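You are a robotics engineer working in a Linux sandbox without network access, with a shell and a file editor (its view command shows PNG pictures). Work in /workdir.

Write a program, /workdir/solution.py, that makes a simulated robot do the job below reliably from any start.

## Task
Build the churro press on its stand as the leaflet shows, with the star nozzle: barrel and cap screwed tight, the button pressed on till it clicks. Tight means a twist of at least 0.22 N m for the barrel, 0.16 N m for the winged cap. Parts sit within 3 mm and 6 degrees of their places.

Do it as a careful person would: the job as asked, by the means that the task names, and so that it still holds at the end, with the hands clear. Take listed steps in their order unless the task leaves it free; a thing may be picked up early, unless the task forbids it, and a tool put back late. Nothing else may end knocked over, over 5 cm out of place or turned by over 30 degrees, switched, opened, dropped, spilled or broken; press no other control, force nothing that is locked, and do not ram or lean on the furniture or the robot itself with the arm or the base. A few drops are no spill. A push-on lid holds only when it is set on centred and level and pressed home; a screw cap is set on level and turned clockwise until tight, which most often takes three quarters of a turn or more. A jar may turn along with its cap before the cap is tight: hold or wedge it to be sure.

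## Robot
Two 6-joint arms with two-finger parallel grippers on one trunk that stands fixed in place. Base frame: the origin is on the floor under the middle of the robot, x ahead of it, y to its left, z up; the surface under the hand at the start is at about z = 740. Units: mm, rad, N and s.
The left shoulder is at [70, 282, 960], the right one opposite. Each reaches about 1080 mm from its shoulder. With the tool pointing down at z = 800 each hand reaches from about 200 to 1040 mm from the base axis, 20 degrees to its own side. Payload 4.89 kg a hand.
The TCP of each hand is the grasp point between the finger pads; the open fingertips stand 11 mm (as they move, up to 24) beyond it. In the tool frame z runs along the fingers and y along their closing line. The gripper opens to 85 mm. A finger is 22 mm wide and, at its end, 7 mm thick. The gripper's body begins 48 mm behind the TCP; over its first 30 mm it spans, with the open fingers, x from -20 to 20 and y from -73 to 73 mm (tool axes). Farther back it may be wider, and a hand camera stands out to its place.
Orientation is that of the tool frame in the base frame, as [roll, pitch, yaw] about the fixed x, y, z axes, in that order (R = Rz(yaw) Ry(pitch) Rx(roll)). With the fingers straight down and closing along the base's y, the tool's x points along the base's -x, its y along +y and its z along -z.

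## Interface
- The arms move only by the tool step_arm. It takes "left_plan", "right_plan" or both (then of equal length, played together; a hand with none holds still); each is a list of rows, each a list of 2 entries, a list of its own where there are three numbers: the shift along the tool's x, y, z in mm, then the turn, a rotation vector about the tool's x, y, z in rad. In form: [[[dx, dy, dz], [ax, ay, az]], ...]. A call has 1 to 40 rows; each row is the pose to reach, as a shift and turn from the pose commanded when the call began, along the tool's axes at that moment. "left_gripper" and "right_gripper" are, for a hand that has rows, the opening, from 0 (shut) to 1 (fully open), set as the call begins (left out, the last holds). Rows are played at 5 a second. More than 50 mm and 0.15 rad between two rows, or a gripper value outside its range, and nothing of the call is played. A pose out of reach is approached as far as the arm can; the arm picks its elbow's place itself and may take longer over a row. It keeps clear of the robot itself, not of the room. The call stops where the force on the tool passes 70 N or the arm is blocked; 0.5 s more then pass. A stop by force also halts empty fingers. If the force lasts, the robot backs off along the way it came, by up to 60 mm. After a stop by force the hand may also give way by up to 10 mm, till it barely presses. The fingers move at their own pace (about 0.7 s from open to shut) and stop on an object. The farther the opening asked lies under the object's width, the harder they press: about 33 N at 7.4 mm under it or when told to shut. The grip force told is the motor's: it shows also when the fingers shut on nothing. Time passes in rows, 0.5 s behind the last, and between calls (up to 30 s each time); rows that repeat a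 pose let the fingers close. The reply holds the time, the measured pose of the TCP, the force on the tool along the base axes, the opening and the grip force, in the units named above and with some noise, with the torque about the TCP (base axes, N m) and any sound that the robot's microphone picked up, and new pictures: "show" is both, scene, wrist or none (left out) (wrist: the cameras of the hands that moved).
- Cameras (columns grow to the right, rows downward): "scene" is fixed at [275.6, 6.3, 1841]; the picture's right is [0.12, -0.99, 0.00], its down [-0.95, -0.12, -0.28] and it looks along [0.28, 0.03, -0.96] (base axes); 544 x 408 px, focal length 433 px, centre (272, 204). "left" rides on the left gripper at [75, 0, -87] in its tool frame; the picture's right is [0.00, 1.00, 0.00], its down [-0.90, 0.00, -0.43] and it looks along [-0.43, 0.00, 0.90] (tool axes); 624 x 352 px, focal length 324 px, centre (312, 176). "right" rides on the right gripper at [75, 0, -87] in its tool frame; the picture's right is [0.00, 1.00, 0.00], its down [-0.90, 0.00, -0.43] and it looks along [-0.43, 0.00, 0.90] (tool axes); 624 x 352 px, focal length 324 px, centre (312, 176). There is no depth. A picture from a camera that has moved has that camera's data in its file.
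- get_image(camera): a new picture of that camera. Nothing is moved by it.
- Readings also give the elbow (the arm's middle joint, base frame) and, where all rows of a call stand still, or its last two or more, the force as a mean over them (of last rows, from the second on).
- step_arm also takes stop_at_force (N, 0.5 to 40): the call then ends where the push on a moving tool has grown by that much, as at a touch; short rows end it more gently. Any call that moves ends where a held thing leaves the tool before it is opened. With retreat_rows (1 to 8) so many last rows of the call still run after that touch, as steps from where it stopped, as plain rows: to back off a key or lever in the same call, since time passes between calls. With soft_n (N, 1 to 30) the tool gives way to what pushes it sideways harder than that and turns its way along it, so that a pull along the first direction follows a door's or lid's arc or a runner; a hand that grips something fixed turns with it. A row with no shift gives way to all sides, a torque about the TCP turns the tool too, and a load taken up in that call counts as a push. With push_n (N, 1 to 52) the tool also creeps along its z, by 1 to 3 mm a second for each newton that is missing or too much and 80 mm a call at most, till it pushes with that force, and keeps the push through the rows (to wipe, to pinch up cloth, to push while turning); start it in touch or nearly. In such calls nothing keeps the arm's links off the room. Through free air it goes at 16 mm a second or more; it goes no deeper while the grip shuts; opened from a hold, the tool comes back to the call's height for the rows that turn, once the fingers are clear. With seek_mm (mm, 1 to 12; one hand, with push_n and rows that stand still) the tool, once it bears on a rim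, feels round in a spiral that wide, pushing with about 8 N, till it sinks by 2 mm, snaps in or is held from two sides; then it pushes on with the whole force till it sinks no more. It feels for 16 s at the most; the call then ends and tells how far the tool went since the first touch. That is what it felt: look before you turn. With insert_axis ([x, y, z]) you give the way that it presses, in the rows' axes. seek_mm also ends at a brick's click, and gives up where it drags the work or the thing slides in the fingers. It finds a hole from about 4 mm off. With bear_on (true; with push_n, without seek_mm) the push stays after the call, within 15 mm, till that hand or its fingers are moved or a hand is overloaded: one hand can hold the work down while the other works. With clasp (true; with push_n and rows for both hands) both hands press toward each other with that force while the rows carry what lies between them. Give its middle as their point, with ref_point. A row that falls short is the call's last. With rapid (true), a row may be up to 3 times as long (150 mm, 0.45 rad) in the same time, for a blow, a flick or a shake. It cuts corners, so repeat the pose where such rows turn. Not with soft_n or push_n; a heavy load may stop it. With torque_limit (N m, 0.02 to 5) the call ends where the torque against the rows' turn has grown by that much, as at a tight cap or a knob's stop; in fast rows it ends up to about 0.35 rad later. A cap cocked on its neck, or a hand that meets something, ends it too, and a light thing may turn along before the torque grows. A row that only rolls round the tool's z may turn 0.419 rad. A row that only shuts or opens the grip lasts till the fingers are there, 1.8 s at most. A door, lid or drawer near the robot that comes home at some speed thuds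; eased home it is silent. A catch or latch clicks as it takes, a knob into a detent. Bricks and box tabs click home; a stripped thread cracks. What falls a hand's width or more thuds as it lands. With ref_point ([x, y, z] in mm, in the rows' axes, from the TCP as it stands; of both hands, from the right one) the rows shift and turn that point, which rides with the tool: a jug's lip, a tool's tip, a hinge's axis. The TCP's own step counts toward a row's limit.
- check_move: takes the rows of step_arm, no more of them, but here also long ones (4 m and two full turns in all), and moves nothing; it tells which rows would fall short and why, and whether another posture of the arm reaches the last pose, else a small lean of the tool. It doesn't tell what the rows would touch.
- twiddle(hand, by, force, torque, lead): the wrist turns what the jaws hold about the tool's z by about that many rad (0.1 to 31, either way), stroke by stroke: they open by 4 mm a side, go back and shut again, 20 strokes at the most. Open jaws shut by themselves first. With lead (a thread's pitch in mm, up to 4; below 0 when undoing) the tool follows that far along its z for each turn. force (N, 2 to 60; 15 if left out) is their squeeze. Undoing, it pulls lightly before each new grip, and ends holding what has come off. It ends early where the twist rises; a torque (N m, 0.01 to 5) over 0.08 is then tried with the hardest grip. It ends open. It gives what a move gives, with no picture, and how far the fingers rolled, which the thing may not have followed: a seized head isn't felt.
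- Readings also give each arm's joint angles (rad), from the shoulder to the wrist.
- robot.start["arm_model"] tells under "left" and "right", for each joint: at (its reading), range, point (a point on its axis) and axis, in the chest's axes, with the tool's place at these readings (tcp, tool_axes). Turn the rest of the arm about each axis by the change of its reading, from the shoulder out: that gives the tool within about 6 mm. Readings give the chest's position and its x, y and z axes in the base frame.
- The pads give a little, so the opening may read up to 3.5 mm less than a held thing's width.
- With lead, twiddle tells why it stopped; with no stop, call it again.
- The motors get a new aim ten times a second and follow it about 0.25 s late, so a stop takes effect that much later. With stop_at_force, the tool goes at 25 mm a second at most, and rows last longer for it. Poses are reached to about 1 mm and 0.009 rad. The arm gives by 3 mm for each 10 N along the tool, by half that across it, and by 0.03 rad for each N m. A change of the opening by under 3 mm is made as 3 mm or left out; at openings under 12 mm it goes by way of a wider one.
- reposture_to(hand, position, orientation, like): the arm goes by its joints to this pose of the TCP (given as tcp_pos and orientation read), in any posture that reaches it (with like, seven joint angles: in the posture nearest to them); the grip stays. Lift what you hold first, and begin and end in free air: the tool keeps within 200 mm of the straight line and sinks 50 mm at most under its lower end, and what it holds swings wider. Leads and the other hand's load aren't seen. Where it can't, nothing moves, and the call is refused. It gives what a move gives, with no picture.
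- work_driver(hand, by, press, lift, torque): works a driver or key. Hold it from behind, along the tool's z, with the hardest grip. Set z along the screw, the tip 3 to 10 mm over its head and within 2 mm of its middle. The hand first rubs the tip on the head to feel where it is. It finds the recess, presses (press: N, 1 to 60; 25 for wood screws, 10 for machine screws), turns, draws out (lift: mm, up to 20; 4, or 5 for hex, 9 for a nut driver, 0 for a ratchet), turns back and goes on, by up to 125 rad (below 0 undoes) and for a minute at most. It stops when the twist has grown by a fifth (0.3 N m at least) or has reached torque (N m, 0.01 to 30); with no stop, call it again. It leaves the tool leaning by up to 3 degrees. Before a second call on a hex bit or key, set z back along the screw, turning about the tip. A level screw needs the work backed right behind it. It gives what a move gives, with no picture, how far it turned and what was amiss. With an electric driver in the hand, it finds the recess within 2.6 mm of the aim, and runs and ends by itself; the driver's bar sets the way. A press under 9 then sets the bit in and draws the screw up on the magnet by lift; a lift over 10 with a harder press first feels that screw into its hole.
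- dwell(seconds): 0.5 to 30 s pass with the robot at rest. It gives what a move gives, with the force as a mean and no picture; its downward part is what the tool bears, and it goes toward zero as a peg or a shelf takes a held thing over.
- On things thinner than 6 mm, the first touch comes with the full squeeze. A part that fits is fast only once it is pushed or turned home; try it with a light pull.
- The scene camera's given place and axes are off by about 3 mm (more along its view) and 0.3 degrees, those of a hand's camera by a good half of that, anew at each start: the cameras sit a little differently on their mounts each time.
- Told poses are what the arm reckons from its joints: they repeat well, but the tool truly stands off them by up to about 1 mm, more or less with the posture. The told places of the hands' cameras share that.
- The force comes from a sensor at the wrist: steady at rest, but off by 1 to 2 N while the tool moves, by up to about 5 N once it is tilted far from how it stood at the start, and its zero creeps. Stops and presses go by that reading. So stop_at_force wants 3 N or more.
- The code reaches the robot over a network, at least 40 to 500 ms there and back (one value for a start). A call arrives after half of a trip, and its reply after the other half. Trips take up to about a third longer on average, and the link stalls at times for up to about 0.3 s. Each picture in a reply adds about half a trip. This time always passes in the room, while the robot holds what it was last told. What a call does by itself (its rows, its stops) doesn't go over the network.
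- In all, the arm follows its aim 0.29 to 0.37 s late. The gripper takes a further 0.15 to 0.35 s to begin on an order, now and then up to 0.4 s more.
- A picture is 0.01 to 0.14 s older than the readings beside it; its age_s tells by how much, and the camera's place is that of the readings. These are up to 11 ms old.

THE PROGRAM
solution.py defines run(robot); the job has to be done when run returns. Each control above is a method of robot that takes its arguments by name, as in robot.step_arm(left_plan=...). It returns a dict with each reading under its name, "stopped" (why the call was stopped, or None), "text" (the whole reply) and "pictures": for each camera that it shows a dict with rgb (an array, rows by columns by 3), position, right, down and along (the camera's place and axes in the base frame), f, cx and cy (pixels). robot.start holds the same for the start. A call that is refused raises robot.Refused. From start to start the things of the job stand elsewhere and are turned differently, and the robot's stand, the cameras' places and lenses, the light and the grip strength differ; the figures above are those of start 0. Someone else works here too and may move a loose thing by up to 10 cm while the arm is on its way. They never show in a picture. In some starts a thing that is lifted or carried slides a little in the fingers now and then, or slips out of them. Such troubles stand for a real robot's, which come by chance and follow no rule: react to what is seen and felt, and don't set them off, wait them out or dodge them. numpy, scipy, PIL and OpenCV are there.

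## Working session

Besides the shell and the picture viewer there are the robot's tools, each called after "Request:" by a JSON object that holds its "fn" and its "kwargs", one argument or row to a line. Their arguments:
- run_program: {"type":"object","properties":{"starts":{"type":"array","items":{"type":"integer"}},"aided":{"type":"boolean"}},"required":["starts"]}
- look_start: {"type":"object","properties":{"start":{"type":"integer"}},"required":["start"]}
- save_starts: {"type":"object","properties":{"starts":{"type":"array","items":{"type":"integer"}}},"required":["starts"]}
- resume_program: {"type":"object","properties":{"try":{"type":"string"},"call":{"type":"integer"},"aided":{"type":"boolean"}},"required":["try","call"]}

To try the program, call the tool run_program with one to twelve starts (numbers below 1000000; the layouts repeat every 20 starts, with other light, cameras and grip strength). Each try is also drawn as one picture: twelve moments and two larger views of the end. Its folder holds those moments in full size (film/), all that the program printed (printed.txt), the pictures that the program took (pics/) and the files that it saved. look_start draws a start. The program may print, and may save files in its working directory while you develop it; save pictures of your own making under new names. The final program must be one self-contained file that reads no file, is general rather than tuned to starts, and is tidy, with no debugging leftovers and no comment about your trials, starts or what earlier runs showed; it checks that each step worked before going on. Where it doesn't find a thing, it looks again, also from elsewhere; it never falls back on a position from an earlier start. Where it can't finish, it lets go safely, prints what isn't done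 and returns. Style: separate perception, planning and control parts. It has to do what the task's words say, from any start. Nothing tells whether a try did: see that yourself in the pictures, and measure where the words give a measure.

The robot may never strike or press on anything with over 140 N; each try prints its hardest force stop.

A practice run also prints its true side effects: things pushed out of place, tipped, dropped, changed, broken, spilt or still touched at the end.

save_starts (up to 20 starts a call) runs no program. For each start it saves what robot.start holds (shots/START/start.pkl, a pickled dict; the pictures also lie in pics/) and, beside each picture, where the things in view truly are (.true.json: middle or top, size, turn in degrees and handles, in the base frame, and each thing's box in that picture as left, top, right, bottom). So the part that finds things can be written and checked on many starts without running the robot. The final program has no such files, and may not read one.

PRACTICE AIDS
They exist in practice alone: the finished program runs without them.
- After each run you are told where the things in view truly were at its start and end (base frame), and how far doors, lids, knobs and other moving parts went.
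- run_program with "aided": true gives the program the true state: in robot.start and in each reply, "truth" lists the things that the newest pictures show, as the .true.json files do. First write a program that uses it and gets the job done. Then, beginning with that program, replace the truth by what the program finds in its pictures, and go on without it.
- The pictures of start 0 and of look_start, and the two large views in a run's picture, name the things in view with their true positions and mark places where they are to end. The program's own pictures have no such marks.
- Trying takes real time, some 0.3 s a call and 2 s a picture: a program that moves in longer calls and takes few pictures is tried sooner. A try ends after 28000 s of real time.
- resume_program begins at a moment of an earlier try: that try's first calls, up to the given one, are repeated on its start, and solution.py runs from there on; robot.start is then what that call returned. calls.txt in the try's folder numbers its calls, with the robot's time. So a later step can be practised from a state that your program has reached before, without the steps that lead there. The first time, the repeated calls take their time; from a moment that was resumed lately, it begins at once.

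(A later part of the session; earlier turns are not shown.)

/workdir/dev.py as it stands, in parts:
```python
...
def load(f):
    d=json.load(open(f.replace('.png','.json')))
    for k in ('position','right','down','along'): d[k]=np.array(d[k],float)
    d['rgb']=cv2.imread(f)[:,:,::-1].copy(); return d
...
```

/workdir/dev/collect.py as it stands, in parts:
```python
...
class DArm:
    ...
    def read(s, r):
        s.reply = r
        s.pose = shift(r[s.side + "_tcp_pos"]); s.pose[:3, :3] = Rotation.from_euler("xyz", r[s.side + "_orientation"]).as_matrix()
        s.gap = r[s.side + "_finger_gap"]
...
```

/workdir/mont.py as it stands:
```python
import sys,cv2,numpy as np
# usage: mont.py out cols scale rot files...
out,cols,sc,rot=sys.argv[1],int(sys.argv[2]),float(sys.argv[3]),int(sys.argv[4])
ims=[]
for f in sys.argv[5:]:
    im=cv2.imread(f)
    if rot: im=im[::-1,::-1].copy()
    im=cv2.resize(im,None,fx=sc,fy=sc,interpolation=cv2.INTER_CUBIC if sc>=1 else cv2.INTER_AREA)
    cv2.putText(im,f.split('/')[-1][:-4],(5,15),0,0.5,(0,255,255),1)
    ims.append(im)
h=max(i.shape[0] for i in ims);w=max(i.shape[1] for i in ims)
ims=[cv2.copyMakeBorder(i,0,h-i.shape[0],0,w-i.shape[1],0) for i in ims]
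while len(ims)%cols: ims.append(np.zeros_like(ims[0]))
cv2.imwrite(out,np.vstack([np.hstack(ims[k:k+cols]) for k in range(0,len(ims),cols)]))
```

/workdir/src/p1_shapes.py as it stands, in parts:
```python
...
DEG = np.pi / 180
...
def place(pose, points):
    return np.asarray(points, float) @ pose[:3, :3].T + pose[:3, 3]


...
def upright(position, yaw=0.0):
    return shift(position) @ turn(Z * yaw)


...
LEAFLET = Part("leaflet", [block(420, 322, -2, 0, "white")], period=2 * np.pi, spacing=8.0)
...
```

Request:
{"fn": "run_program", "kwargs": {
  "starts": [0,1],
  "aided": true
}}

```text
start 0: the program ran to its end; ended at 140 s after 79 calls; force stops 0; side effects: none; picture: runs/016_start0/film.png
truly, at the start (base frame, mm): churro press stand middle [457.0, 86.0, 753.0], turned -74.0 degrees; nozzle ring middle [615.0, 151.0, 754.0], turned 43.0 degrees; star nozzle middle [799.0, 263.0, 745.0], turned -174.0 degrees; white seal middle [594.0, 417.0, 754.0], turned -84.0 degrees; plunger middle [781.0, -221.0, 837.0], turned -64.0 degrees; wooden handle middle [694.0, 170.0, 748.0], turned 80.0 degrees; barrel middle [814.0, -47.0, 764.0], turned -142.0 degrees; winged cap middle [607.0, -256.0, 749.0], turned -64.0 degrees; black button middle [653.0, 61.0, 748.0], turned 1.0 degrees; seal rest middle [594.0, 417.0, 746.0], turned -84.0 degrees; round nozzle middle [670.0, 310.0, 745.0], turned -90.0 degrees; square nozzle middle [750.0, 355.0, 745.0], turned -90.0 degrees
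truly, at the end (base frame, mm): churro press stand middle [457.0, 86.0, 753.0], turned -74.0 degrees; nozzle ring middle [615.0, 151.0, 754.0], turned 43.0 degrees; star nozzle middle [799.0, 263.0, 745.0], turned -174.0 degrees; white seal middle [594.0, 417.0, 754.0], turned -84.0 degrees; plunger middle [781.0, -221.0, 837.0], turned -64.0 degrees; wooden handle middle [694.0, 170.0, 748.0], turned 80.0 degrees; barrel middle [814.0, -47.0, 764.0], turned -142.0 degrees; winged cap middle [607.0, -256.0, 749.0], turned -64.0 degrees; black button middle [653.0, 61.0, 748.0], turned 1.0 degrees; seal rest middle [594.0, 417.0, 746.0], turned -84.0 degrees
23 ['stopped', 'text', 'taken', 'truth', 'pictures'] ['position', 'right', 'down', 'along', 'f', 'cx', 'cy', 'age_s', 'rgb']

start 1: the program ran to its end; ended at 134 s after 79 calls; force stops 0; side effects: none; picture: runs/016_start1/film.png
truly, at the start (base frame, mm): churro press stand middle [507.0, 128.0, 753.0], turned 154.0 degrees; nozzle ring middle [693.0, -64.0, 754.0], turned 78.0 degrees; star nozzle middle [669.0, 109.0, 745.0], turned -66.0 degrees; white seal middle [602.0, 294.0, 754.0], turned -55.0 degrees; plunger middle [463.0, -238.0, 837.0], turned 65.0 degrees; wooden handle middle [533.0, -401.0, 748.0], turned -175.0 degrees; barrel middle [585.0, -213.0, 764.0], turned -64.0 degrees; winged cap middle [446.0, -43.0, 749.0], turned 101.0 degrees; black button middle [607.0, -7.0, 748.0], turned -83.0 degrees; round nozzle middle [670.0, 210.0, 745.0], turned -90.0 degrees; seal rest middle [602.0, 294.0, 746.0], turned -55.0 degrees; square nozzle middle [750.0, 255.0, 745.0], turned -90.0 degrees; leaflet middle [947.0, 365.0, 873.0], turned -79.0 degrees
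truly, at the end (base frame, mm): churro press stand middle [507.0, 128.0, 753.0], turned 154.0 degrees; nozzle ring middle [693.0, -64.0, 754.0], turned 78.0 degrees; star nozzle middle [669.0, 109.0, 745.0], turned -66.0 degrees; white seal middle [602.0, 294.0, 754.0], turned -55.0 degrees; plunger middle [463.0, -238.0, 837.0], turned 65.0 degrees; wooden handle middle [533.0, -401.0, 748.0], turned -175.0 degrees; barrel middle [585.0, -213.0, 764.0], turned -64.0 degrees; winged cap middle [446.0, -43.0, 749.0], turned 101.0 degrees; black button middle [607.0, -7.0, 748.0], turned -83.0 degrees
23 ['stopped', 'text', 'taken', 'truth', 'pictures'] ['position', 'right', 'down', 'along', 'f', 'cx', 'cy', 'age_s', 'rgb']
```

```bash
cd /workdir && ls runs/016_start0 && python3 mont.py tmp/a.png 3 0.8 1 $(ls runs/016_start1/pics/*.png | grep -v /000_ | head -12)
```

```text
calls.txt
data.pkl
film
film.png
pics
printed.txt
solution.py
```

View /workdir/tmp/a.png

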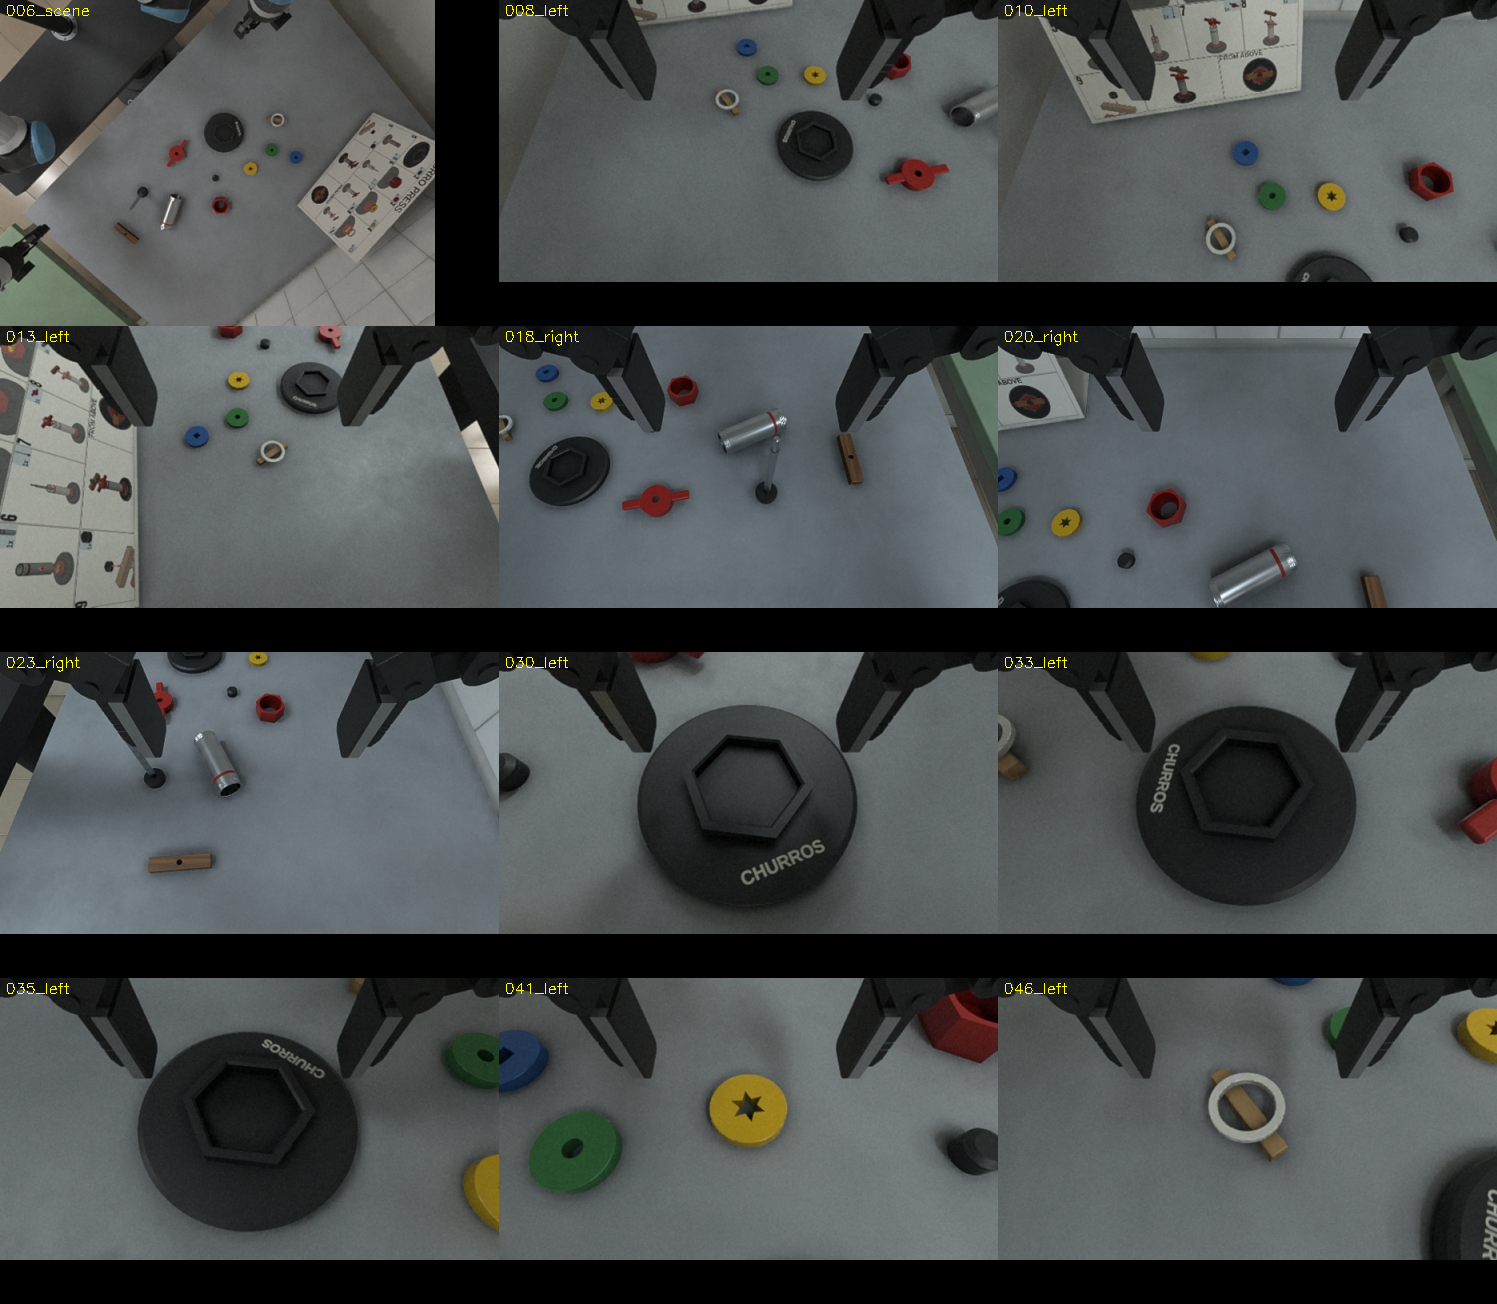

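Request:
{"fn": "run_program", "kwargs": {
  "starts": [23,24,26,28,29,31,32,33,34,36,37,39],
  "aided": true
}}

```text
start 23: the program ran to its end; ended at 127 s after 70 calls; force stops 0; side effects: none; picture: runs/017_start23/film.png
truly, at the start (base frame, mm): churro press stand middle [700.0, 70.0, 753.0], turned -90.0 degrees; nozzle ring middle [804.0, 205.0, 754.0], turned -152.0 degrees; star nozzle middle [506.0, 114.0, 745.0], turned -64.0 degrees; white seal middle [518.0, 349.0, 754.0], turned -130.0 degrees; plunger middle [637.0, -199.0, 837.0], turned 65.0 degrees; wooden handle middle [854.0, -16.0, 748.0], turned 86.0 degrees; barrel middle [556.0, -45.0, 764.0], turned 67.0 degrees; winged cap middle [674.0, -91.0, 749.0], turned 87.0 degrees; black button middle [592.0, -340.0, 748.0], turned 134.0 degrees; round nozzle middle [720.0, 260.0, 745.0], turned -90.0 degrees; seal rest middle [518.0, 349.0, 746.0], turned -130.0 degrees; square nozzle middle [800.0, 305.0, 745.0], turned -90.0 degrees
truly, at the end (base frame, mm): churro press stand middle [700.0, 70.0, 753.0], turned -90.0 degrees; nozzle ring middle [804.0, 205.0, 754.0], turned -152.0 degrees; star nozzle middle [506.0, 114.0, 745.0], turned -64.0 degrees; white seal middle [518.0, 349.0, 754.0], turned -130.0 degrees; plunger middle [637.0, -199.0, 837.0], turned 65.0 degrees; wooden handle middle [854.0, -16.0, 748.0], turned 86.0 degrees; barrel middle [556.0, -45.0, 764.0], turned 67.0 degrees; winged cap middle [674.0, -91.0, 749.0], turned 87.0 degrees; black button middle [592.0, -340.0, 748.0], turned 134.0 degrees; seal rest middle [518.0, 349.0, 746.0], turned -130.0 degrees
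20 ['stopped', 'text', 'taken', 'truth', 'pictures'] ['position', 'right', 'down', 'along', 'f', 'cx', 'cy', 'age_s', 'rgb']

start 24: the program ran to its end; ended at 105 s after 65 calls; force stops 0; side effects: none; picture: runs/017_start24/film.png
truly, at the start (base frame, mm): churro press stand middle [834.0, 42.0, 753.0], turned -22.0 degrees; nozzle ring middle [543.0, 258.0, 754.0], turned -80.0 degrees; star nozzle middle [650.0, 232.0, 745.0], turned -80.0 degrees; white seal middle [680.0, 423.0, 754.0], turned -122.0 degrees; plunger middle [648.0, 129.0, 837.0], turned -106.0 degrees; wooden handle middle [726.0, -193.0, 748.0], turned -103.0 degrees; barrel middle [569.0, -195.0, 764.0], turned 105.0 degrees; winged cap middle [547.0, 25.0, 749.0], turned -21.0 degrees; black button middle [490.0, 164.0, 748.0], turned 112.0 degrees; seal rest middle [680.0, 423.0, 746.0], turned -122.0 degrees; square nozzle middle [750.0, 355.0, 745.0], turned -90.0 degrees; round nozzle middle [670.0, 310.0, 745.0], turned -90.0 degrees; leaflet middle [930.0, 418.0, 873.0], turned -82.0 degrees
truly, at the end (base frame, mm): churro press stand middle [834.0, 42.0, 753.0], turned -22.0 degrees; nozzle ring middle [543.0, 258.0, 754.0], turned -80.0 degrees; star nozzle middle [650.0, 232.0, 745.0], turned -80.0 degrees; white seal middle [680.0, 423.0, 754.0], turned -122.0 degrees; plunger middle [648.0, 129.0, 837.0], turned -106.0 degrees; wooden handle middle [726.0, -193.0, 748.0], turned -103.0 degrees; barrel middle [569.0, -195.0, 764.0], turned 105.0 degrees; winged cap middle [547.0, 25.0, 749.0], turned -21.0 degrees; black button middle [490.0, 164.0, 748.0], turned 112.0 degrees
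18 ['stopped', 'text', 'taken', 'truth', 'pictures'] ['position', 'right', 'down', 'along', 'f', 'cx', 'cy', 'age_s', 'rgb']

start 26: the program ran to its end; ended at 135 s after 71 calls; force stops 0; side effects: none; picture: runs/017_start26/film.png
truly, at the start (base frame, mm): churro press stand middle [725.0, 102.0, 753.0], turned -99.0 degrees; nozzle ring middle [590.0, 258.0, 754.0], turned -143.0 degrees; star nozzle middle [523.0, 379.0, 745.0], turned -95.0 degrees; white seal middle [627.0, 392.0, 754.0], turned -122.0 degrees; plunger middle [641.0, -25.0, 837.0], turned 132.0 degrees; wooden handle middle [878.0, -70.0, 748.0], turned 2.0 degrees; barrel middle [758.0, -267.0, 764.0], turned -22.0 degrees; winged cap middle [897.0, 48.0, 749.0], turned 9.0 degrees; black button middle [577.0, -6.0, 748.0], turned 115.0 degrees; seal rest middle [627.0, 392.0, 746.0], turned -122.0 degrees; round nozzle middle [720.0, 310.0, 745.0], turned -90.0 degrees; square nozzle middle [800.0, 355.0, 745.0], turned -90.0 degrees; leaflet middle [989.0, 431.0, 873.0], turned -92.0 degrees
truly, at the end (base frame, mm): churro press stand middle [725.0, 102.0, 753.0], turned -99.0 degrees; nozzle ring middle [590.0, 258.0, 754.0], turned -143.0 degrees; star nozzle middle [523.0, 379.0, 745.0], turned -95.0 degrees; white seal middle [627.0, 392.0, 754.0], turned -122.0 degrees; plunger middle [641.0, -25.0, 837.0], turned 132.0 degrees; wooden handle middle [878.0, -70.0, 748.0], turned 2.0 degrees; barrel middle [758.0, -267.0, 764.0], turned -22.0 degrees; winged cap middle [897.0, 48.0, 749.0], turned 9.0 degrees; black button middle [577.0, -6.0, 748.0], turned 115.0 degrees
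21 ['stopped', 'text', 'taken', 'truth', 'pictures'] ['position', 'right', 'down', 'along', 'f', 'cx', 'cy', 'age_s', 'rgb']

start 28: the program ran to its end; ended at 127 s after 79 calls; force stops 0; side effects: none; picture: runs/017_start28/film.png
truly, at the start (base frame, mm): churro press stand middle [613.0, 5.0, 753.0], turned 149.0 degrees; nozzle ring middle [790.0, 39.0, 754.0], turned 171.0 degrees; star nozzle middle [610.0, 161.0, 745.0], turned -142.0 degrees; white seal middle [697.0, 321.0, 754.0], turned -112.0 degrees; plunger middle [777.0, -346.0, 837.0], turned -132.0 degrees; barrel middle [533.0, -342.0, 764.0], turned 179.0 degrees; winged cap middle [746.0, -230.0, 749.0], turned 65.0 degrees; black button middle [660.0, -361.0, 748.0], turned 179.0 degrees; round nozzle middle [720.0, 160.0, 745.0], turned -90.0 degrees; square nozzle middle [800.0, 205.0, 745.0], turned -90.0 degrees; seal rest middle [697.0, 321.0, 746.0], turned -112.0 degrees
truly, at the end (base frame, mm): churro press stand middle [613.0, 5.0, 753.0], turned 149.0 degrees; nozzle ring middle [790.0, 39.0, 754.0], turned 171.0 degrees; star nozzle middle [610.0, 161.0, 745.0], turned -142.0 degrees; white seal middle [697.0, 321.0, 754.0], turned -112.0 degrees; plunger middle [777.0, -346.0, 837.0], turned -132.0 degrees; wooden handle middle [424.0, -90.0, 748.0], turned -43.0 degrees; barrel middle [533.0, -342.0, 764.0], turned 179.0 degrees; winged cap middle [746.0, -230.0, 749.0], turned 65.0 degrees; black button middle [660.0, -361.0, 748.0], turned 179.0 degrees
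23 ['stopped', 'text', 'taken', 'truth', 'pictures'] ['position', 'right', 'down', 'along', 'f', 'cx', 'cy', 'age_s', 'rgb']

start 29: the program ran to its end; ended at 116 s after 61 calls; force stops 0; side effects: none; picture: runs/017_start29/film.png
truly, at the start (base frame, mm): churro press stand middle [849.0, -36.0, 753.0], turned -106.0 degrees; nozzle ring middle [570.0, 215.0, 754.0], turned -7.0 degrees; star nozzle middle [528.0, 409.0, 745.0], turned 84.0 degrees; white seal middle [625.0, 358.0, 754.0], turned -60.0 degrees; plunger middle [732.0, -251.0, 837.0], turned 50.0 degrees; wooden handle middle [442.0, -70.0, 748.0], turned 38.0 degrees; barrel middle [759.0, 118.0, 764.0], turned -155.0 degrees; winged cap middle [576.0, -380.0, 749.0], turned 71.0 degrees; black button middle [690.0, -53.0, 748.0], turned 99.0 degrees; seal rest middle [625.0, 358.0, 746.0], turned -60.0 degrees; round nozzle middle [720.0, 210.0, 745.0], turned -90.0 degrees; square nozzle middle [800.0, 255.0, 745.0], turned -90.0 degrees
truly, at the end (base frame, mm): churro press stand middle [849.0, -36.0, 753.0], turned -106.0 degrees; nozzle ring middle [570.0, 215.0, 754.0], turned -7.0 degrees; star nozzle middle [528.0, 409.0, 745.0], turned 84.0 degrees; white seal middle [625.0, 358.0, 754.0], turned -60.0 degrees; plunger middle [732.0, -251.0, 837.0], turned 50.0 degrees; wooden handle middle [442.0, -70.0, 748.0], turned 38.0 degrees; barrel middle [676.0, 89.0, 764.0], turned -65.0 degrees; winged cap middle [576.0, -380.0, 749.0], turned 71.0 degrees; black button middle [690.0, -53.0, 748.0], turned 99.0 degrees
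17 ['stopped', 'text', 'taken', 'truth', 'pictures'] ['position', 'right', 'down', 'along', 'f', 'cx', 'cy', 'age_s', 'rgb']

start 31: the program ran to its end; ended at 116 s after 61 calls; force stops 0; side effects: none; picture: runs/017_start31/film.png
truly, at the start (base frame, mm): churro press stand middle [897.0, 11.0, 753.0], turned 4.0 degrees; nozzle ring middle [776.0, 462.0, 754.0], turned -134.0 degrees; star nozzle middle [664.0, 126.0, 745.0], turned -119.0 degrees; white seal middle [600.0, 300.0, 754.0], turned -116.0 degrees; plunger middle [756.0, 110.0, 837.0], turned -101.0 degrees; wooden handle middle [569.0, -283.0, 748.0], turned -90.0 degrees; barrel middle [561.0, 58.0, 764.0], turned 98.0 degrees; winged cap middle [696.0, -115.0, 749.0], turned 19.0 degrees; black button middle [835.0, -166.0, 748.0], turned 7.0 degrees; seal rest middle [600.0, 300.0, 746.0], turned -116.0 degrees; round nozzle middle [720.0, 260.0, 745.0], turned -90.0 degrees; square nozzle middle [800.0, 305.0, 745.0], turned -90.0 degrees; leaflet middle [955.0, 365.0, 873.0], turned -95.0 degrees
truly, at the end (base frame, mm): churro press stand middle [897.0, 11.0, 753.0], turned 4.0 degrees; nozzle ring middle [776.0, 462.0, 754.0], turned -134.0 degrees; star nozzle middle [664.0, 126.0, 745.0], turned -119.0 degrees; white seal middle [600.0, 300.0, 754.0], turned -116.0 degrees; plunger middle [756.0, 110.0, 837.0], turned -101.0 degrees; wooden handle middle [569.0, -283.0, 748.0], turned -90.0 degrees; barrel middle [561.0, 58.0, 764.0], turned 98.0 degrees; winged cap middle [696.0, -115.0, 749.0], turned 19.0 degrees; black button middle [835.0, -166.0, 748.0], turned 7.0 degrees
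17 ['stopped', 'text', 'taken', 'truth', 'pictures'] ['position', 'right', 'down', 'along', 'f', 'cx', 'cy', 'age_s', 'rgb']

start 32: the program ran to its end; ended at 138 s after 71 calls; force stops 0; side effects: none; picture: runs/017_start32/film.png
truly, at the start (base frame, mm): churro press stand middle [691.0, 10.0, 753.0], turned -90.0 degrees; nozzle ring middle [540.0, 173.0, 754.0], turned -83.0 degrees; star nozzle middle [463.0, 258.0, 745.0], turned 58.0 degrees; white seal middle [629.0, 316.0, 754.0], turned -62.0 degrees; plunger middle [704.0, -167.0, 837.0], turned 171.0 degrees; wooden handle middle [571.0, -114.0, 748.0], turned -73.0 degrees; barrel middle [895.0, 4.0, 764.0], turned -89.0 degrees; winged cap middle [926.0, -167.0, 749.0], turned -82.0 degrees; black button middle [534.0, -226.0, 748.0], turned -85.0 degrees; round nozzle middle [670.0, 210.0, 745.0], turned -90.0 degrees; seal rest middle [629.0, 316.0, 746.0], turned -62.0 degrees; square nozzle middle [750.0, 255.0, 745.0], turned -90.0 degrees
truly, at the end (base frame, mm): churro press stand middle [691.0, 10.0, 753.0], turned -90.0 degrees; nozzle ring middle [540.0, 173.0, 754.0], turned -83.0 degrees; star nozzle middle [463.0, 258.0, 745.0], turned 58.0 degrees; white seal middle [629.0, 316.0, 754.0], turned -62.0 degrees; plunger middle [704.0, -167.0, 837.0], turned 171.0 degrees; wooden handle middle [571.0, -114.0, 748.0], turned -73.0 degrees; barrel middle [895.0, 4.0, 764.0], turned -89.0 degrees; winged cap middle [926.0, -167.0, 749.0], turned -82.0 degrees; black button middle [534.0, -226.0, 748.0], turned -85.0 degrees
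21 ['stopped', 'text', 'taken', 'truth', 'pictures'] ['position', 'right', 'down', 'along', 'f', 'cx', 'cy', 'age_s', 'rgb']

start 33: the program ran to its end; ended at 112 s after 63 calls; force stops 0; side effects: none; picture: runs/017_start33/film.png
truly, at the start (base frame, mm): churro press stand middle [789.0, 124.0, 753.0], turned 7.0 degrees; nozzle ring middle [778.0, 420.0, 754.0], turned -147.0 degrees; star nozzle middle [513.0, 193.0, 745.0], turned 130.0 degrees; white seal middle [574.0, 294.0, 754.0], turned -75.0 degrees; plunger middle [583.0, -73.0, 837.0], turned 143.0 degrees; wooden handle middle [814.0, -315.0, 748.0], turned 142.0 degrees; barrel middle [956.0, 28.0, 764.0], turned 178.0 degrees; winged cap middle [773.0, -57.0, 749.0], turned 159.0 degrees; black button middle [909.0, -150.0, 748.0], turned -94.0 degrees; seal rest middle [574.0, 294.0, 746.0], turned -75.0 degrees; round nozzle middle [770.0, 260.0, 745.0], turned -90.0 degrees; square nozzle middle [850.0, 305.0, 745.0], turned -90.0 degrees
truly, at the end (base frame, mm): churro press stand middle [789.0, 124.0, 753.0], turned 7.0 degrees; nozzle ring middle [778.0, 420.0, 754.0], turned -147.0 degrees; star nozzle middle [513.0, 193.0, 745.0], turned 130.0 degrees; white seal middle [574.0, 294.0, 754.0], turned -75.0 degrees; plunger middle [583.0, -73.0, 837.0], turned 143.0 degrees; wooden handle middle [814.0, -315.0, 748.0], turned 142.0 degrees; barrel middle [956.0, 28.0, 764.0], turned 178.0 degrees; winged cap middle [773.0, -57.0, 749.0], turned 159.0 degrees; black button middle [909.0, -150.0, 748.0], turned -94.0 degrees; seal rest middle [574.0, 294.0, 746.0], turned -75.0 degrees
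18 ['stopped', 'text', 'taken', 'truth', 'pictures'] ['position', 'right', 'down', 'along', 'f', 'cx', 'cy', 'age_s', 'rgb']

start 34: the program ran to its end; ended at 100 s after 57 calls; force stops 0; side effects: none; picture: runs/017_start34/film.png
truly, at the start (base frame, mm): churro press stand middle [841.0, 41.0, 753.0], turned -99.0 degrees; nozzle ring middle [638.0, -86.0, 754.0], turned -104.0 degrees; star nozzle middle [500.0, 143.0, 745.0], turned -14.0 degrees; white seal middle [633.0, 220.0, 754.0], turned -59.0 degrees; plunger middle [943.0, -92.0, 837.0], turned -80.0 degrees; wooden handle middle [613.0, 122.0, 748.0], turned -59.0 degrees; barrel middle [673.0, -367.0, 764.0], turned -116.0 degrees; winged cap middle [806.0, -170.0, 749.0], turned -22.0 degrees; black button middle [620.0, -221.0, 748.0], turned 133.0 degrees; seal rest middle [633.0, 220.0, 746.0], turned -59.0 degrees; round nozzle middle [770.0, 160.0, 745.0], turned -90.0 degrees; square nozzle middle [850.0, 205.0, 745.0], turned -90.0 degrees
truly, at the end (base frame, mm): churro press stand middle [841.0, 41.0, 753.0], turned -99.0 degrees; nozzle ring middle [638.0, -86.0, 754.0], turned -104.0 degrees; star nozzle middle [500.0, 143.0, 745.0], turned -14.0 degrees; white seal middle [633.0, 220.0, 754.0], turned -59.0 degrees; plunger middle [943.0, -92.0, 837.0], turned -80.0 degrees; wooden handle middle [613.0, 122.0, 748.0], turned -59.0 degrees; barrel middle [673.0, -367.0, 764.0], turned -116.0 degrees; winged cap middle [806.0, -170.0, 749.0], turned -22.0 degrees; black button middle [620.0, -221.0, 748.0], turned 133.0 degrees
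16 ['stopped', 'text', 'taken', 'truth', 'pictures'] ['position', 'right', 'down', 'along', 'f', 'cx', 'cy', 'age_s', 'rgb']

start 36: the program ran to its end; ended at 147 s after 71 calls; force stops 0; side effects: none; picture: runs/017_start36/film.png
truly, at the start (base frame, mm): churro press stand middle [638.0, 78.0, 753.0], turned -9.0 degrees; nozzle ring middle [658.0, 229.0, 754.0], turned 140.0 degrees; star nozzle middle [818.0, 111.0, 745.0], turned -148.0 degrees; white seal middle [721.0, 366.0, 754.0], turned -121.0 degrees; plunger middle [859.0, 12.0, 837.0], turned -115.0 degrees; wooden handle middle [574.0, -128.0, 748.0], turned -72.0 degrees; barrel middle [682.0, -288.0, 764.0], turned 53.0 degrees; winged cap middle [953.0, -174.0, 749.0], turned 68.0 degrees; black button middle [869.0, -313.0, 748.0], turned 131.0 degrees; round nozzle middle [770.0, 210.0, 745.0], turned -90.0 degrees; seal rest middle [721.0, 366.0, 746.0], turned -121.0 degrees; square nozzle middle [850.0, 255.0, 745.0], turned -90.0 degrees
truly, at the end (base frame, mm): churro press stand middle [638.0, 78.0, 753.0], turned -9.0 degrees; nozzle ring middle [658.0, 229.0, 754.0], turned 140.0 degrees; star nozzle middle [818.0, 111.0, 745.0], turned -148.0 degrees; white seal middle [721.0, 366.0, 754.0], turned -121.0 degrees; plunger middle [859.0, 12.0, 837.0], turned -115.0 degrees; wooden handle middle [574.0, -128.0, 748.0], turned -72.0 degrees; barrel middle [682.0, -288.0, 764.0], turned 53.0 degrees; winged cap middle [953.0, -174.0, 749.0], turned 68.0 degrees; black button middle [869.0, -313.0, 748.0], turned 131.0 degrees
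21 ['stopped', 'text', 'taken', 'truth', 'pictures'] ['position', 'right', 'down', 'along', 'f', 'cx', 'cy', 'age_s', 'rgb']

start 37: the program ran to its end; ended at 138 s after 79 calls; force stops 0; side effects: none; picture: runs/017_start37/film.png
truly, at the start (base frame, mm): churro press stand middle [669.0, -57.0, 753.0], turned -16.0 degrees; nozzle ring middle [427.0, 135.0, 754.0], turned 49.0 degrees; star nozzle middle [578.0, 141.0, 745.0], turned 102.0 degrees; white seal middle [588.0, 218.0, 754.0], turned -120.0 degrees; plunger middle [371.0, -207.0, 837.0], turned -144.0 degrees; wooden handle middle [629.0, -408.0, 748.0], turned -169.0 degrees; barrel middle [654.0, -277.0, 764.0], turned -125.0 degrees; winged cap middle [513.0, -143.0, 749.0], turned -119.0 degrees; black button middle [840.0, -219.0, 748.0], turned -109.0 degrees; seal rest middle [588.0, 218.0, 746.0], turned -120.0 degrees; round nozzle middle [670.0, 210.0, 745.0], turned -90.0 degrees; square nozzle middle [750.0, 255.0, 745.0], turned -90.0 degrees; leaflet middle [912.0, 322.0, 873.0], turned -85.0 degrees
truly, at the end (base frame, mm): churro press stand middle [669.0, -57.0, 753.0], turned -16.0 degrees; nozzle ring middle [427.0, 135.0, 754.0], turned 49.0 degrees; star nozzle middle [578.0, 141.0, 745.0], turned 102.0 degrees; white seal middle [588.0, 218.0, 754.0], turned -120.0 degrees; plunger middle [371.0, -207.0, 837.0], turned -144.0 degrees; wooden handle middle [629.0, -408.0, 748.0], turned -169.0 degrees; barrel middle [654.0, -277.0, 764.0], turned -125.0 degrees; winged cap middle [513.0, -143.0, 749.0], turned -119.0 degrees; black button middle [840.0, -219.0, 748.0], turned -109.0 degrees
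23 ['stopped', 'text', 'taken', 'truth', 'pictures'] ['position', 'right', 'down', 'along', 'f', 'cx', 'cy', 'age_s', 'rgb']

start 39: the program ran to its end; ended at 123 s after 71 calls; force stops 0; side effects: none; picture: runs/017_start39/film.png
truly, at the start (base frame, mm): churro press stand middle [673.0, 108.0, 753.0], turned 75.0 degrees; nozzle ring middle [609.0, 272.0, 754.0], turned -121.0 degrees; star nozzle middle [790.0, 402.0, 745.0], turned -84.0 degrees; white seal middle [608.0, 364.0, 754.0], turned -115.0 degrees; plunger middle [911.0, 48.0, 837.0], turned -117.0 degrees; wooden handle middle [897.0, -208.0, 748.0], turned 109.0 degrees; barrel middle [695.0, -73.0, 764.0], turned -55.0 degrees; winged cap middle [462.0, 8.0, 749.0], turned 54.0 degrees; black button middle [758.0, -243.0, 748.0], turned 46.0 degrees; seal rest middle [608.0, 364.0, 746.0], turned -115.0 degrees; round nozzle middle [720.0, 260.0, 745.0], turned -90.0 degrees; square nozzle middle [800.0, 305.0, 745.0], turned -90.0 degrees; leaflet middle [1000.0, 357.0, 873.0], turned -102.0 degrees
truly, at the end (base frame, mm): churro press stand middle [673.0, 108.0, 753.0], turned 75.0 degrees; nozzle ring middle [609.0, 272.0, 754.0], turned -121.0 degrees; star nozzle middle [790.0, 402.0, 745.0], turned -84.0 degrees; white seal middle [608.0, 364.0, 754.0], turned -115.0 degrees; plunger middle [911.0, 48.0, 837.0], turned -117.0 degrees; wooden handle middle [897.0, -208.0, 748.0], turned 109.0 degrees; barrel middle [695.0, -73.0, 764.0], turned -55.0 degrees; winged cap middle [462.0, 8.0, 749.0], turned 54.0 degrees; black button middle [758.0, -243.0, 748.0], turned 46.0 degrees
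21 ['stopped', 'text', 'taken', 'truth', 'pictures'] ['position', 'right', 'down', 'along', 'f', 'cx', 'cy', 'age_s', 'rgb']
```

```bash
cd /workdir && cat > dev/dd.py <<'EOF'
import pickle,glob,cv2,numpy as np,sys
np.set_printoptions(precision=2,suppress=True,linewidth=170)
def sets():
    out={}
    for f in sorted(glob.glob('/workdir/runs/01[67]_start*/data.pkl')):
        d=pickle.load(open(f,'rb'))
        for e in d: e['pic']['rgb']=cv2.imdecode(e['pic']['rgb'],1)
        out[int(f.split('start')[1].split('/')[0])]=d
    return out
EOF
cat > tmp/t.py <<'EOF'
import sys; sys.path.insert(0,'dev')
from dd import *
exec(open('src/p1_shapes.py').read())
S=sets()
e=S[1][2]; print({k:v for k,v in e['pic'].items() if k!='rgb'})
ims=[]
for s in S:
    L=None
    for e in S[s]:
        for t in e['truth']:
            if t['name']=='leaflet': L=t
    print(s,[ (round(e['pic']['f'],1),e['pic']['cx'],e['pic']['cy']) for e in (S[s][0],S[s][1],S[s][4])],L)
    if s in (1,24,26):
      for e in (S[s][0],S[s][2]):
        P=upright([L['centre'][0],L['centre'][1],740],L['yaw']*DEG)@LEAFLET.rests[0]
        u,v=np.meshgrid(np.arange(-250,250),np.arange(200,-200,-1))
        W=place(P,np.stack([u,v,0*u],-1)); d=e['pic']
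        q=W-np.array(d['position']); z=q@np.array(d['along'])
        px=(d['cx']-.5+d['f']*(q@np.array(d['right']))/z).astype('f'); py=(d['cy']-.5+d['f']*(q@np.array(d['down']))/z).astype('f')
        im=cv2.remap(d['rgb'],px,py,1)[:,:,::-1].copy(); cv2.rectangle(im,(40,39),(460,361),(0,255,0),1); ims.append(im)
cv2.imwrite('tmp/a.png',np.vstack([np.hstack(ims[0::2]),np.hstack(ims[1::2])]))
EOF
python3 tmp/t.py
```

```text
{'position': array([ 564.5,  253.7, 1187.2]), 'right': array([-0.,  1., -0.]), 'down': array([0.9 , 0.  , 0.43]), 'along': array([ 0.43, -0.  , -0.9 ]), 'f': 323.6, 'cx': 312.0, 'cy': 176.0, 'age_s': 0.024}
0 [(433.0, 272.0, 204.0), (323.6, 312.0, 176.0), (323.6, 312.0, 176.0)] {'name': 'leaflet', 'centre': [954.0, 301.0, 873.0], 'size': [420.0, 193.0, 265.0], 'yaw': -87.0, 'tilt': 0, 'foot_top_z': [740.0, 1005.0]}
1 [(409.5, 272.0, 204.0), (323.6, 312.0, 176.0), (323.6, 312.0, 176.0)] {'name': 'leaflet', 'centre': [947.0, 365.0, 873.0], 'size': [420.0, 193.0, 265.0], 'yaw': -79.0, 'tilt': 0, 'foot_top_z': [740.0, 1005.0]}
23 [(560.5, 272.0, 204.0), (323.6, 312.0, 176.0), (323.6, 312.0, 176.0)] {'name': 'leaflet', 'centre': [990.0, 437.0, 873.0], 'size': [420.0, 193.0, 265.0], 'yaw': -95.0, 'tilt': 0, 'foot_top_z': [740.0, 1005.0]}
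24 [(403.9, 272.0, 204.0), (323.6, 312.0, 176.0), (323.6, 312.0, 176.0)] {'name': 'leaflet', 'centre': [930.0, 418.0, 873.0], 'size': [420.0, 193.0, 265.0], 'yaw': -82.0, 'tilt': 0, 'foot_top_z': [740.0, 1005.0]}
26 [(379.6, 272.0, 204.0), (323.6, 312.0, 176.0), (323.6, 312.0, 176.0)] {'name': 'leaflet', 'centre': [989.0, 431.0, 873.0], 'size': [420.0, 193.0, 265.0], 'yaw': -92.0, 'tilt': 0, 'foot_top_z': [740.0, 1005.0]}
28 [(438.6, 272.0, 204.0), (323.6, 312.0, 176.0), (323.6, 312.0, 176.0)] {'name': 'leaflet', 'centre': [1005.0, 298.0, 873.0], 'size': [420.0, 193.0, 265.0], 'yaw': -81.0, 'tilt': 0, 'foot_top_z': [740.0, 1005.0]}
29 [(520.0, 272.0, 204.0), (323.6, 312.0, 176.0), (323.6, 312.0, 176.0)] {'name': 'leaflet', 'centre': [1018.0, 340.0, 873.0], 'size': [420.0, 193.0, 265.0], 'yaw': -94.0, 'tilt': 0, 'foot_top_z': [740.0, 1005.0]}
31 [(560.5, 272.0, 204.0), (323.6, 312.0, 176.0), (323.6, 312.0, 176.0)] {'name': 'leaflet', 'centre': [955.0, 365.0, 873.0], 'size': [420.0, 193.0, 265.0], 'yaw': -95.0, 'tilt': 0, 'foot_top_z': [740.0, 1005.0]}
32 [(560.5, 272.0, 204.0), (323.6, 312.0, 176.0), (323.6, 312.0, 176.0)] {'name': 'leaflet', 'centre': [913.0, 350.0, 873.0], 'size': [420.0, 193.0, 265.0], 'yaw': -84.0, 'tilt': 0, 'foot_top_z': [740.0, 1005.0]}
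33 [(399.9, 272.0, 204.0), (323.6, 312.0, 176.0), (323.6, 312.0, 176.0)] {'name': 'leaflet', 'centre': [1032.0, 346.0, 873.0], 'size': [420.0, 193.0, 265.0], 'yaw': -86.0, 'tilt': 0, 'foot_top_z': [740.0, 1005.0]}
34 [(423.6, 272.0, 204.0), (323.6, 312.0, 176.0), (323.6, 312.0, 176.0)] {'name': 'leaflet', 'centre': [1073.0, 235.0, 873.0], 'size': [420.0, 193.0, 265.0], 'yaw': -85.0, 'tilt': 0, 'foot_top_z': [740.0, 1005.0]}
36 [(427.9, 272.0, 204.0), (323.6, 312.0, 176.0), (323.6, 312.0, 176.0)] {'name': 'leaflet', 'centre': [1072.0, 271.0, 873.0], 'size': [420.0, 193.0, 265.0], 'yaw': -84.0, 'tilt': 0, 'foot_top_z': [740.0, 1005.0]}
37 [(560.5, 272.0, 204.0), (323.6, 312.0, 176.0), (323.6, 312.0, 176.0)] {'name': 'leaflet', 'centre': [912.0, 322.0, 873.0], 'size': [420.0, 193.0, 265.0], 'yaw': -85.0, 'tilt': 0, 'foot_top_z': [740.0, 1005.0]}
39 [(560.5, 272.0, 204.0), (323.6, 312.0, 176.0), (323.6, 312.0, 176.0)] {'name': 'leaflet', 'centre': [1000.0, 357.0, 873.0], 'size': [420.0, 193.0, 265.0], 'yaw': -102.0, 'tilt': 0, 'foot_top_z': [740.0, 1005.0]}
```

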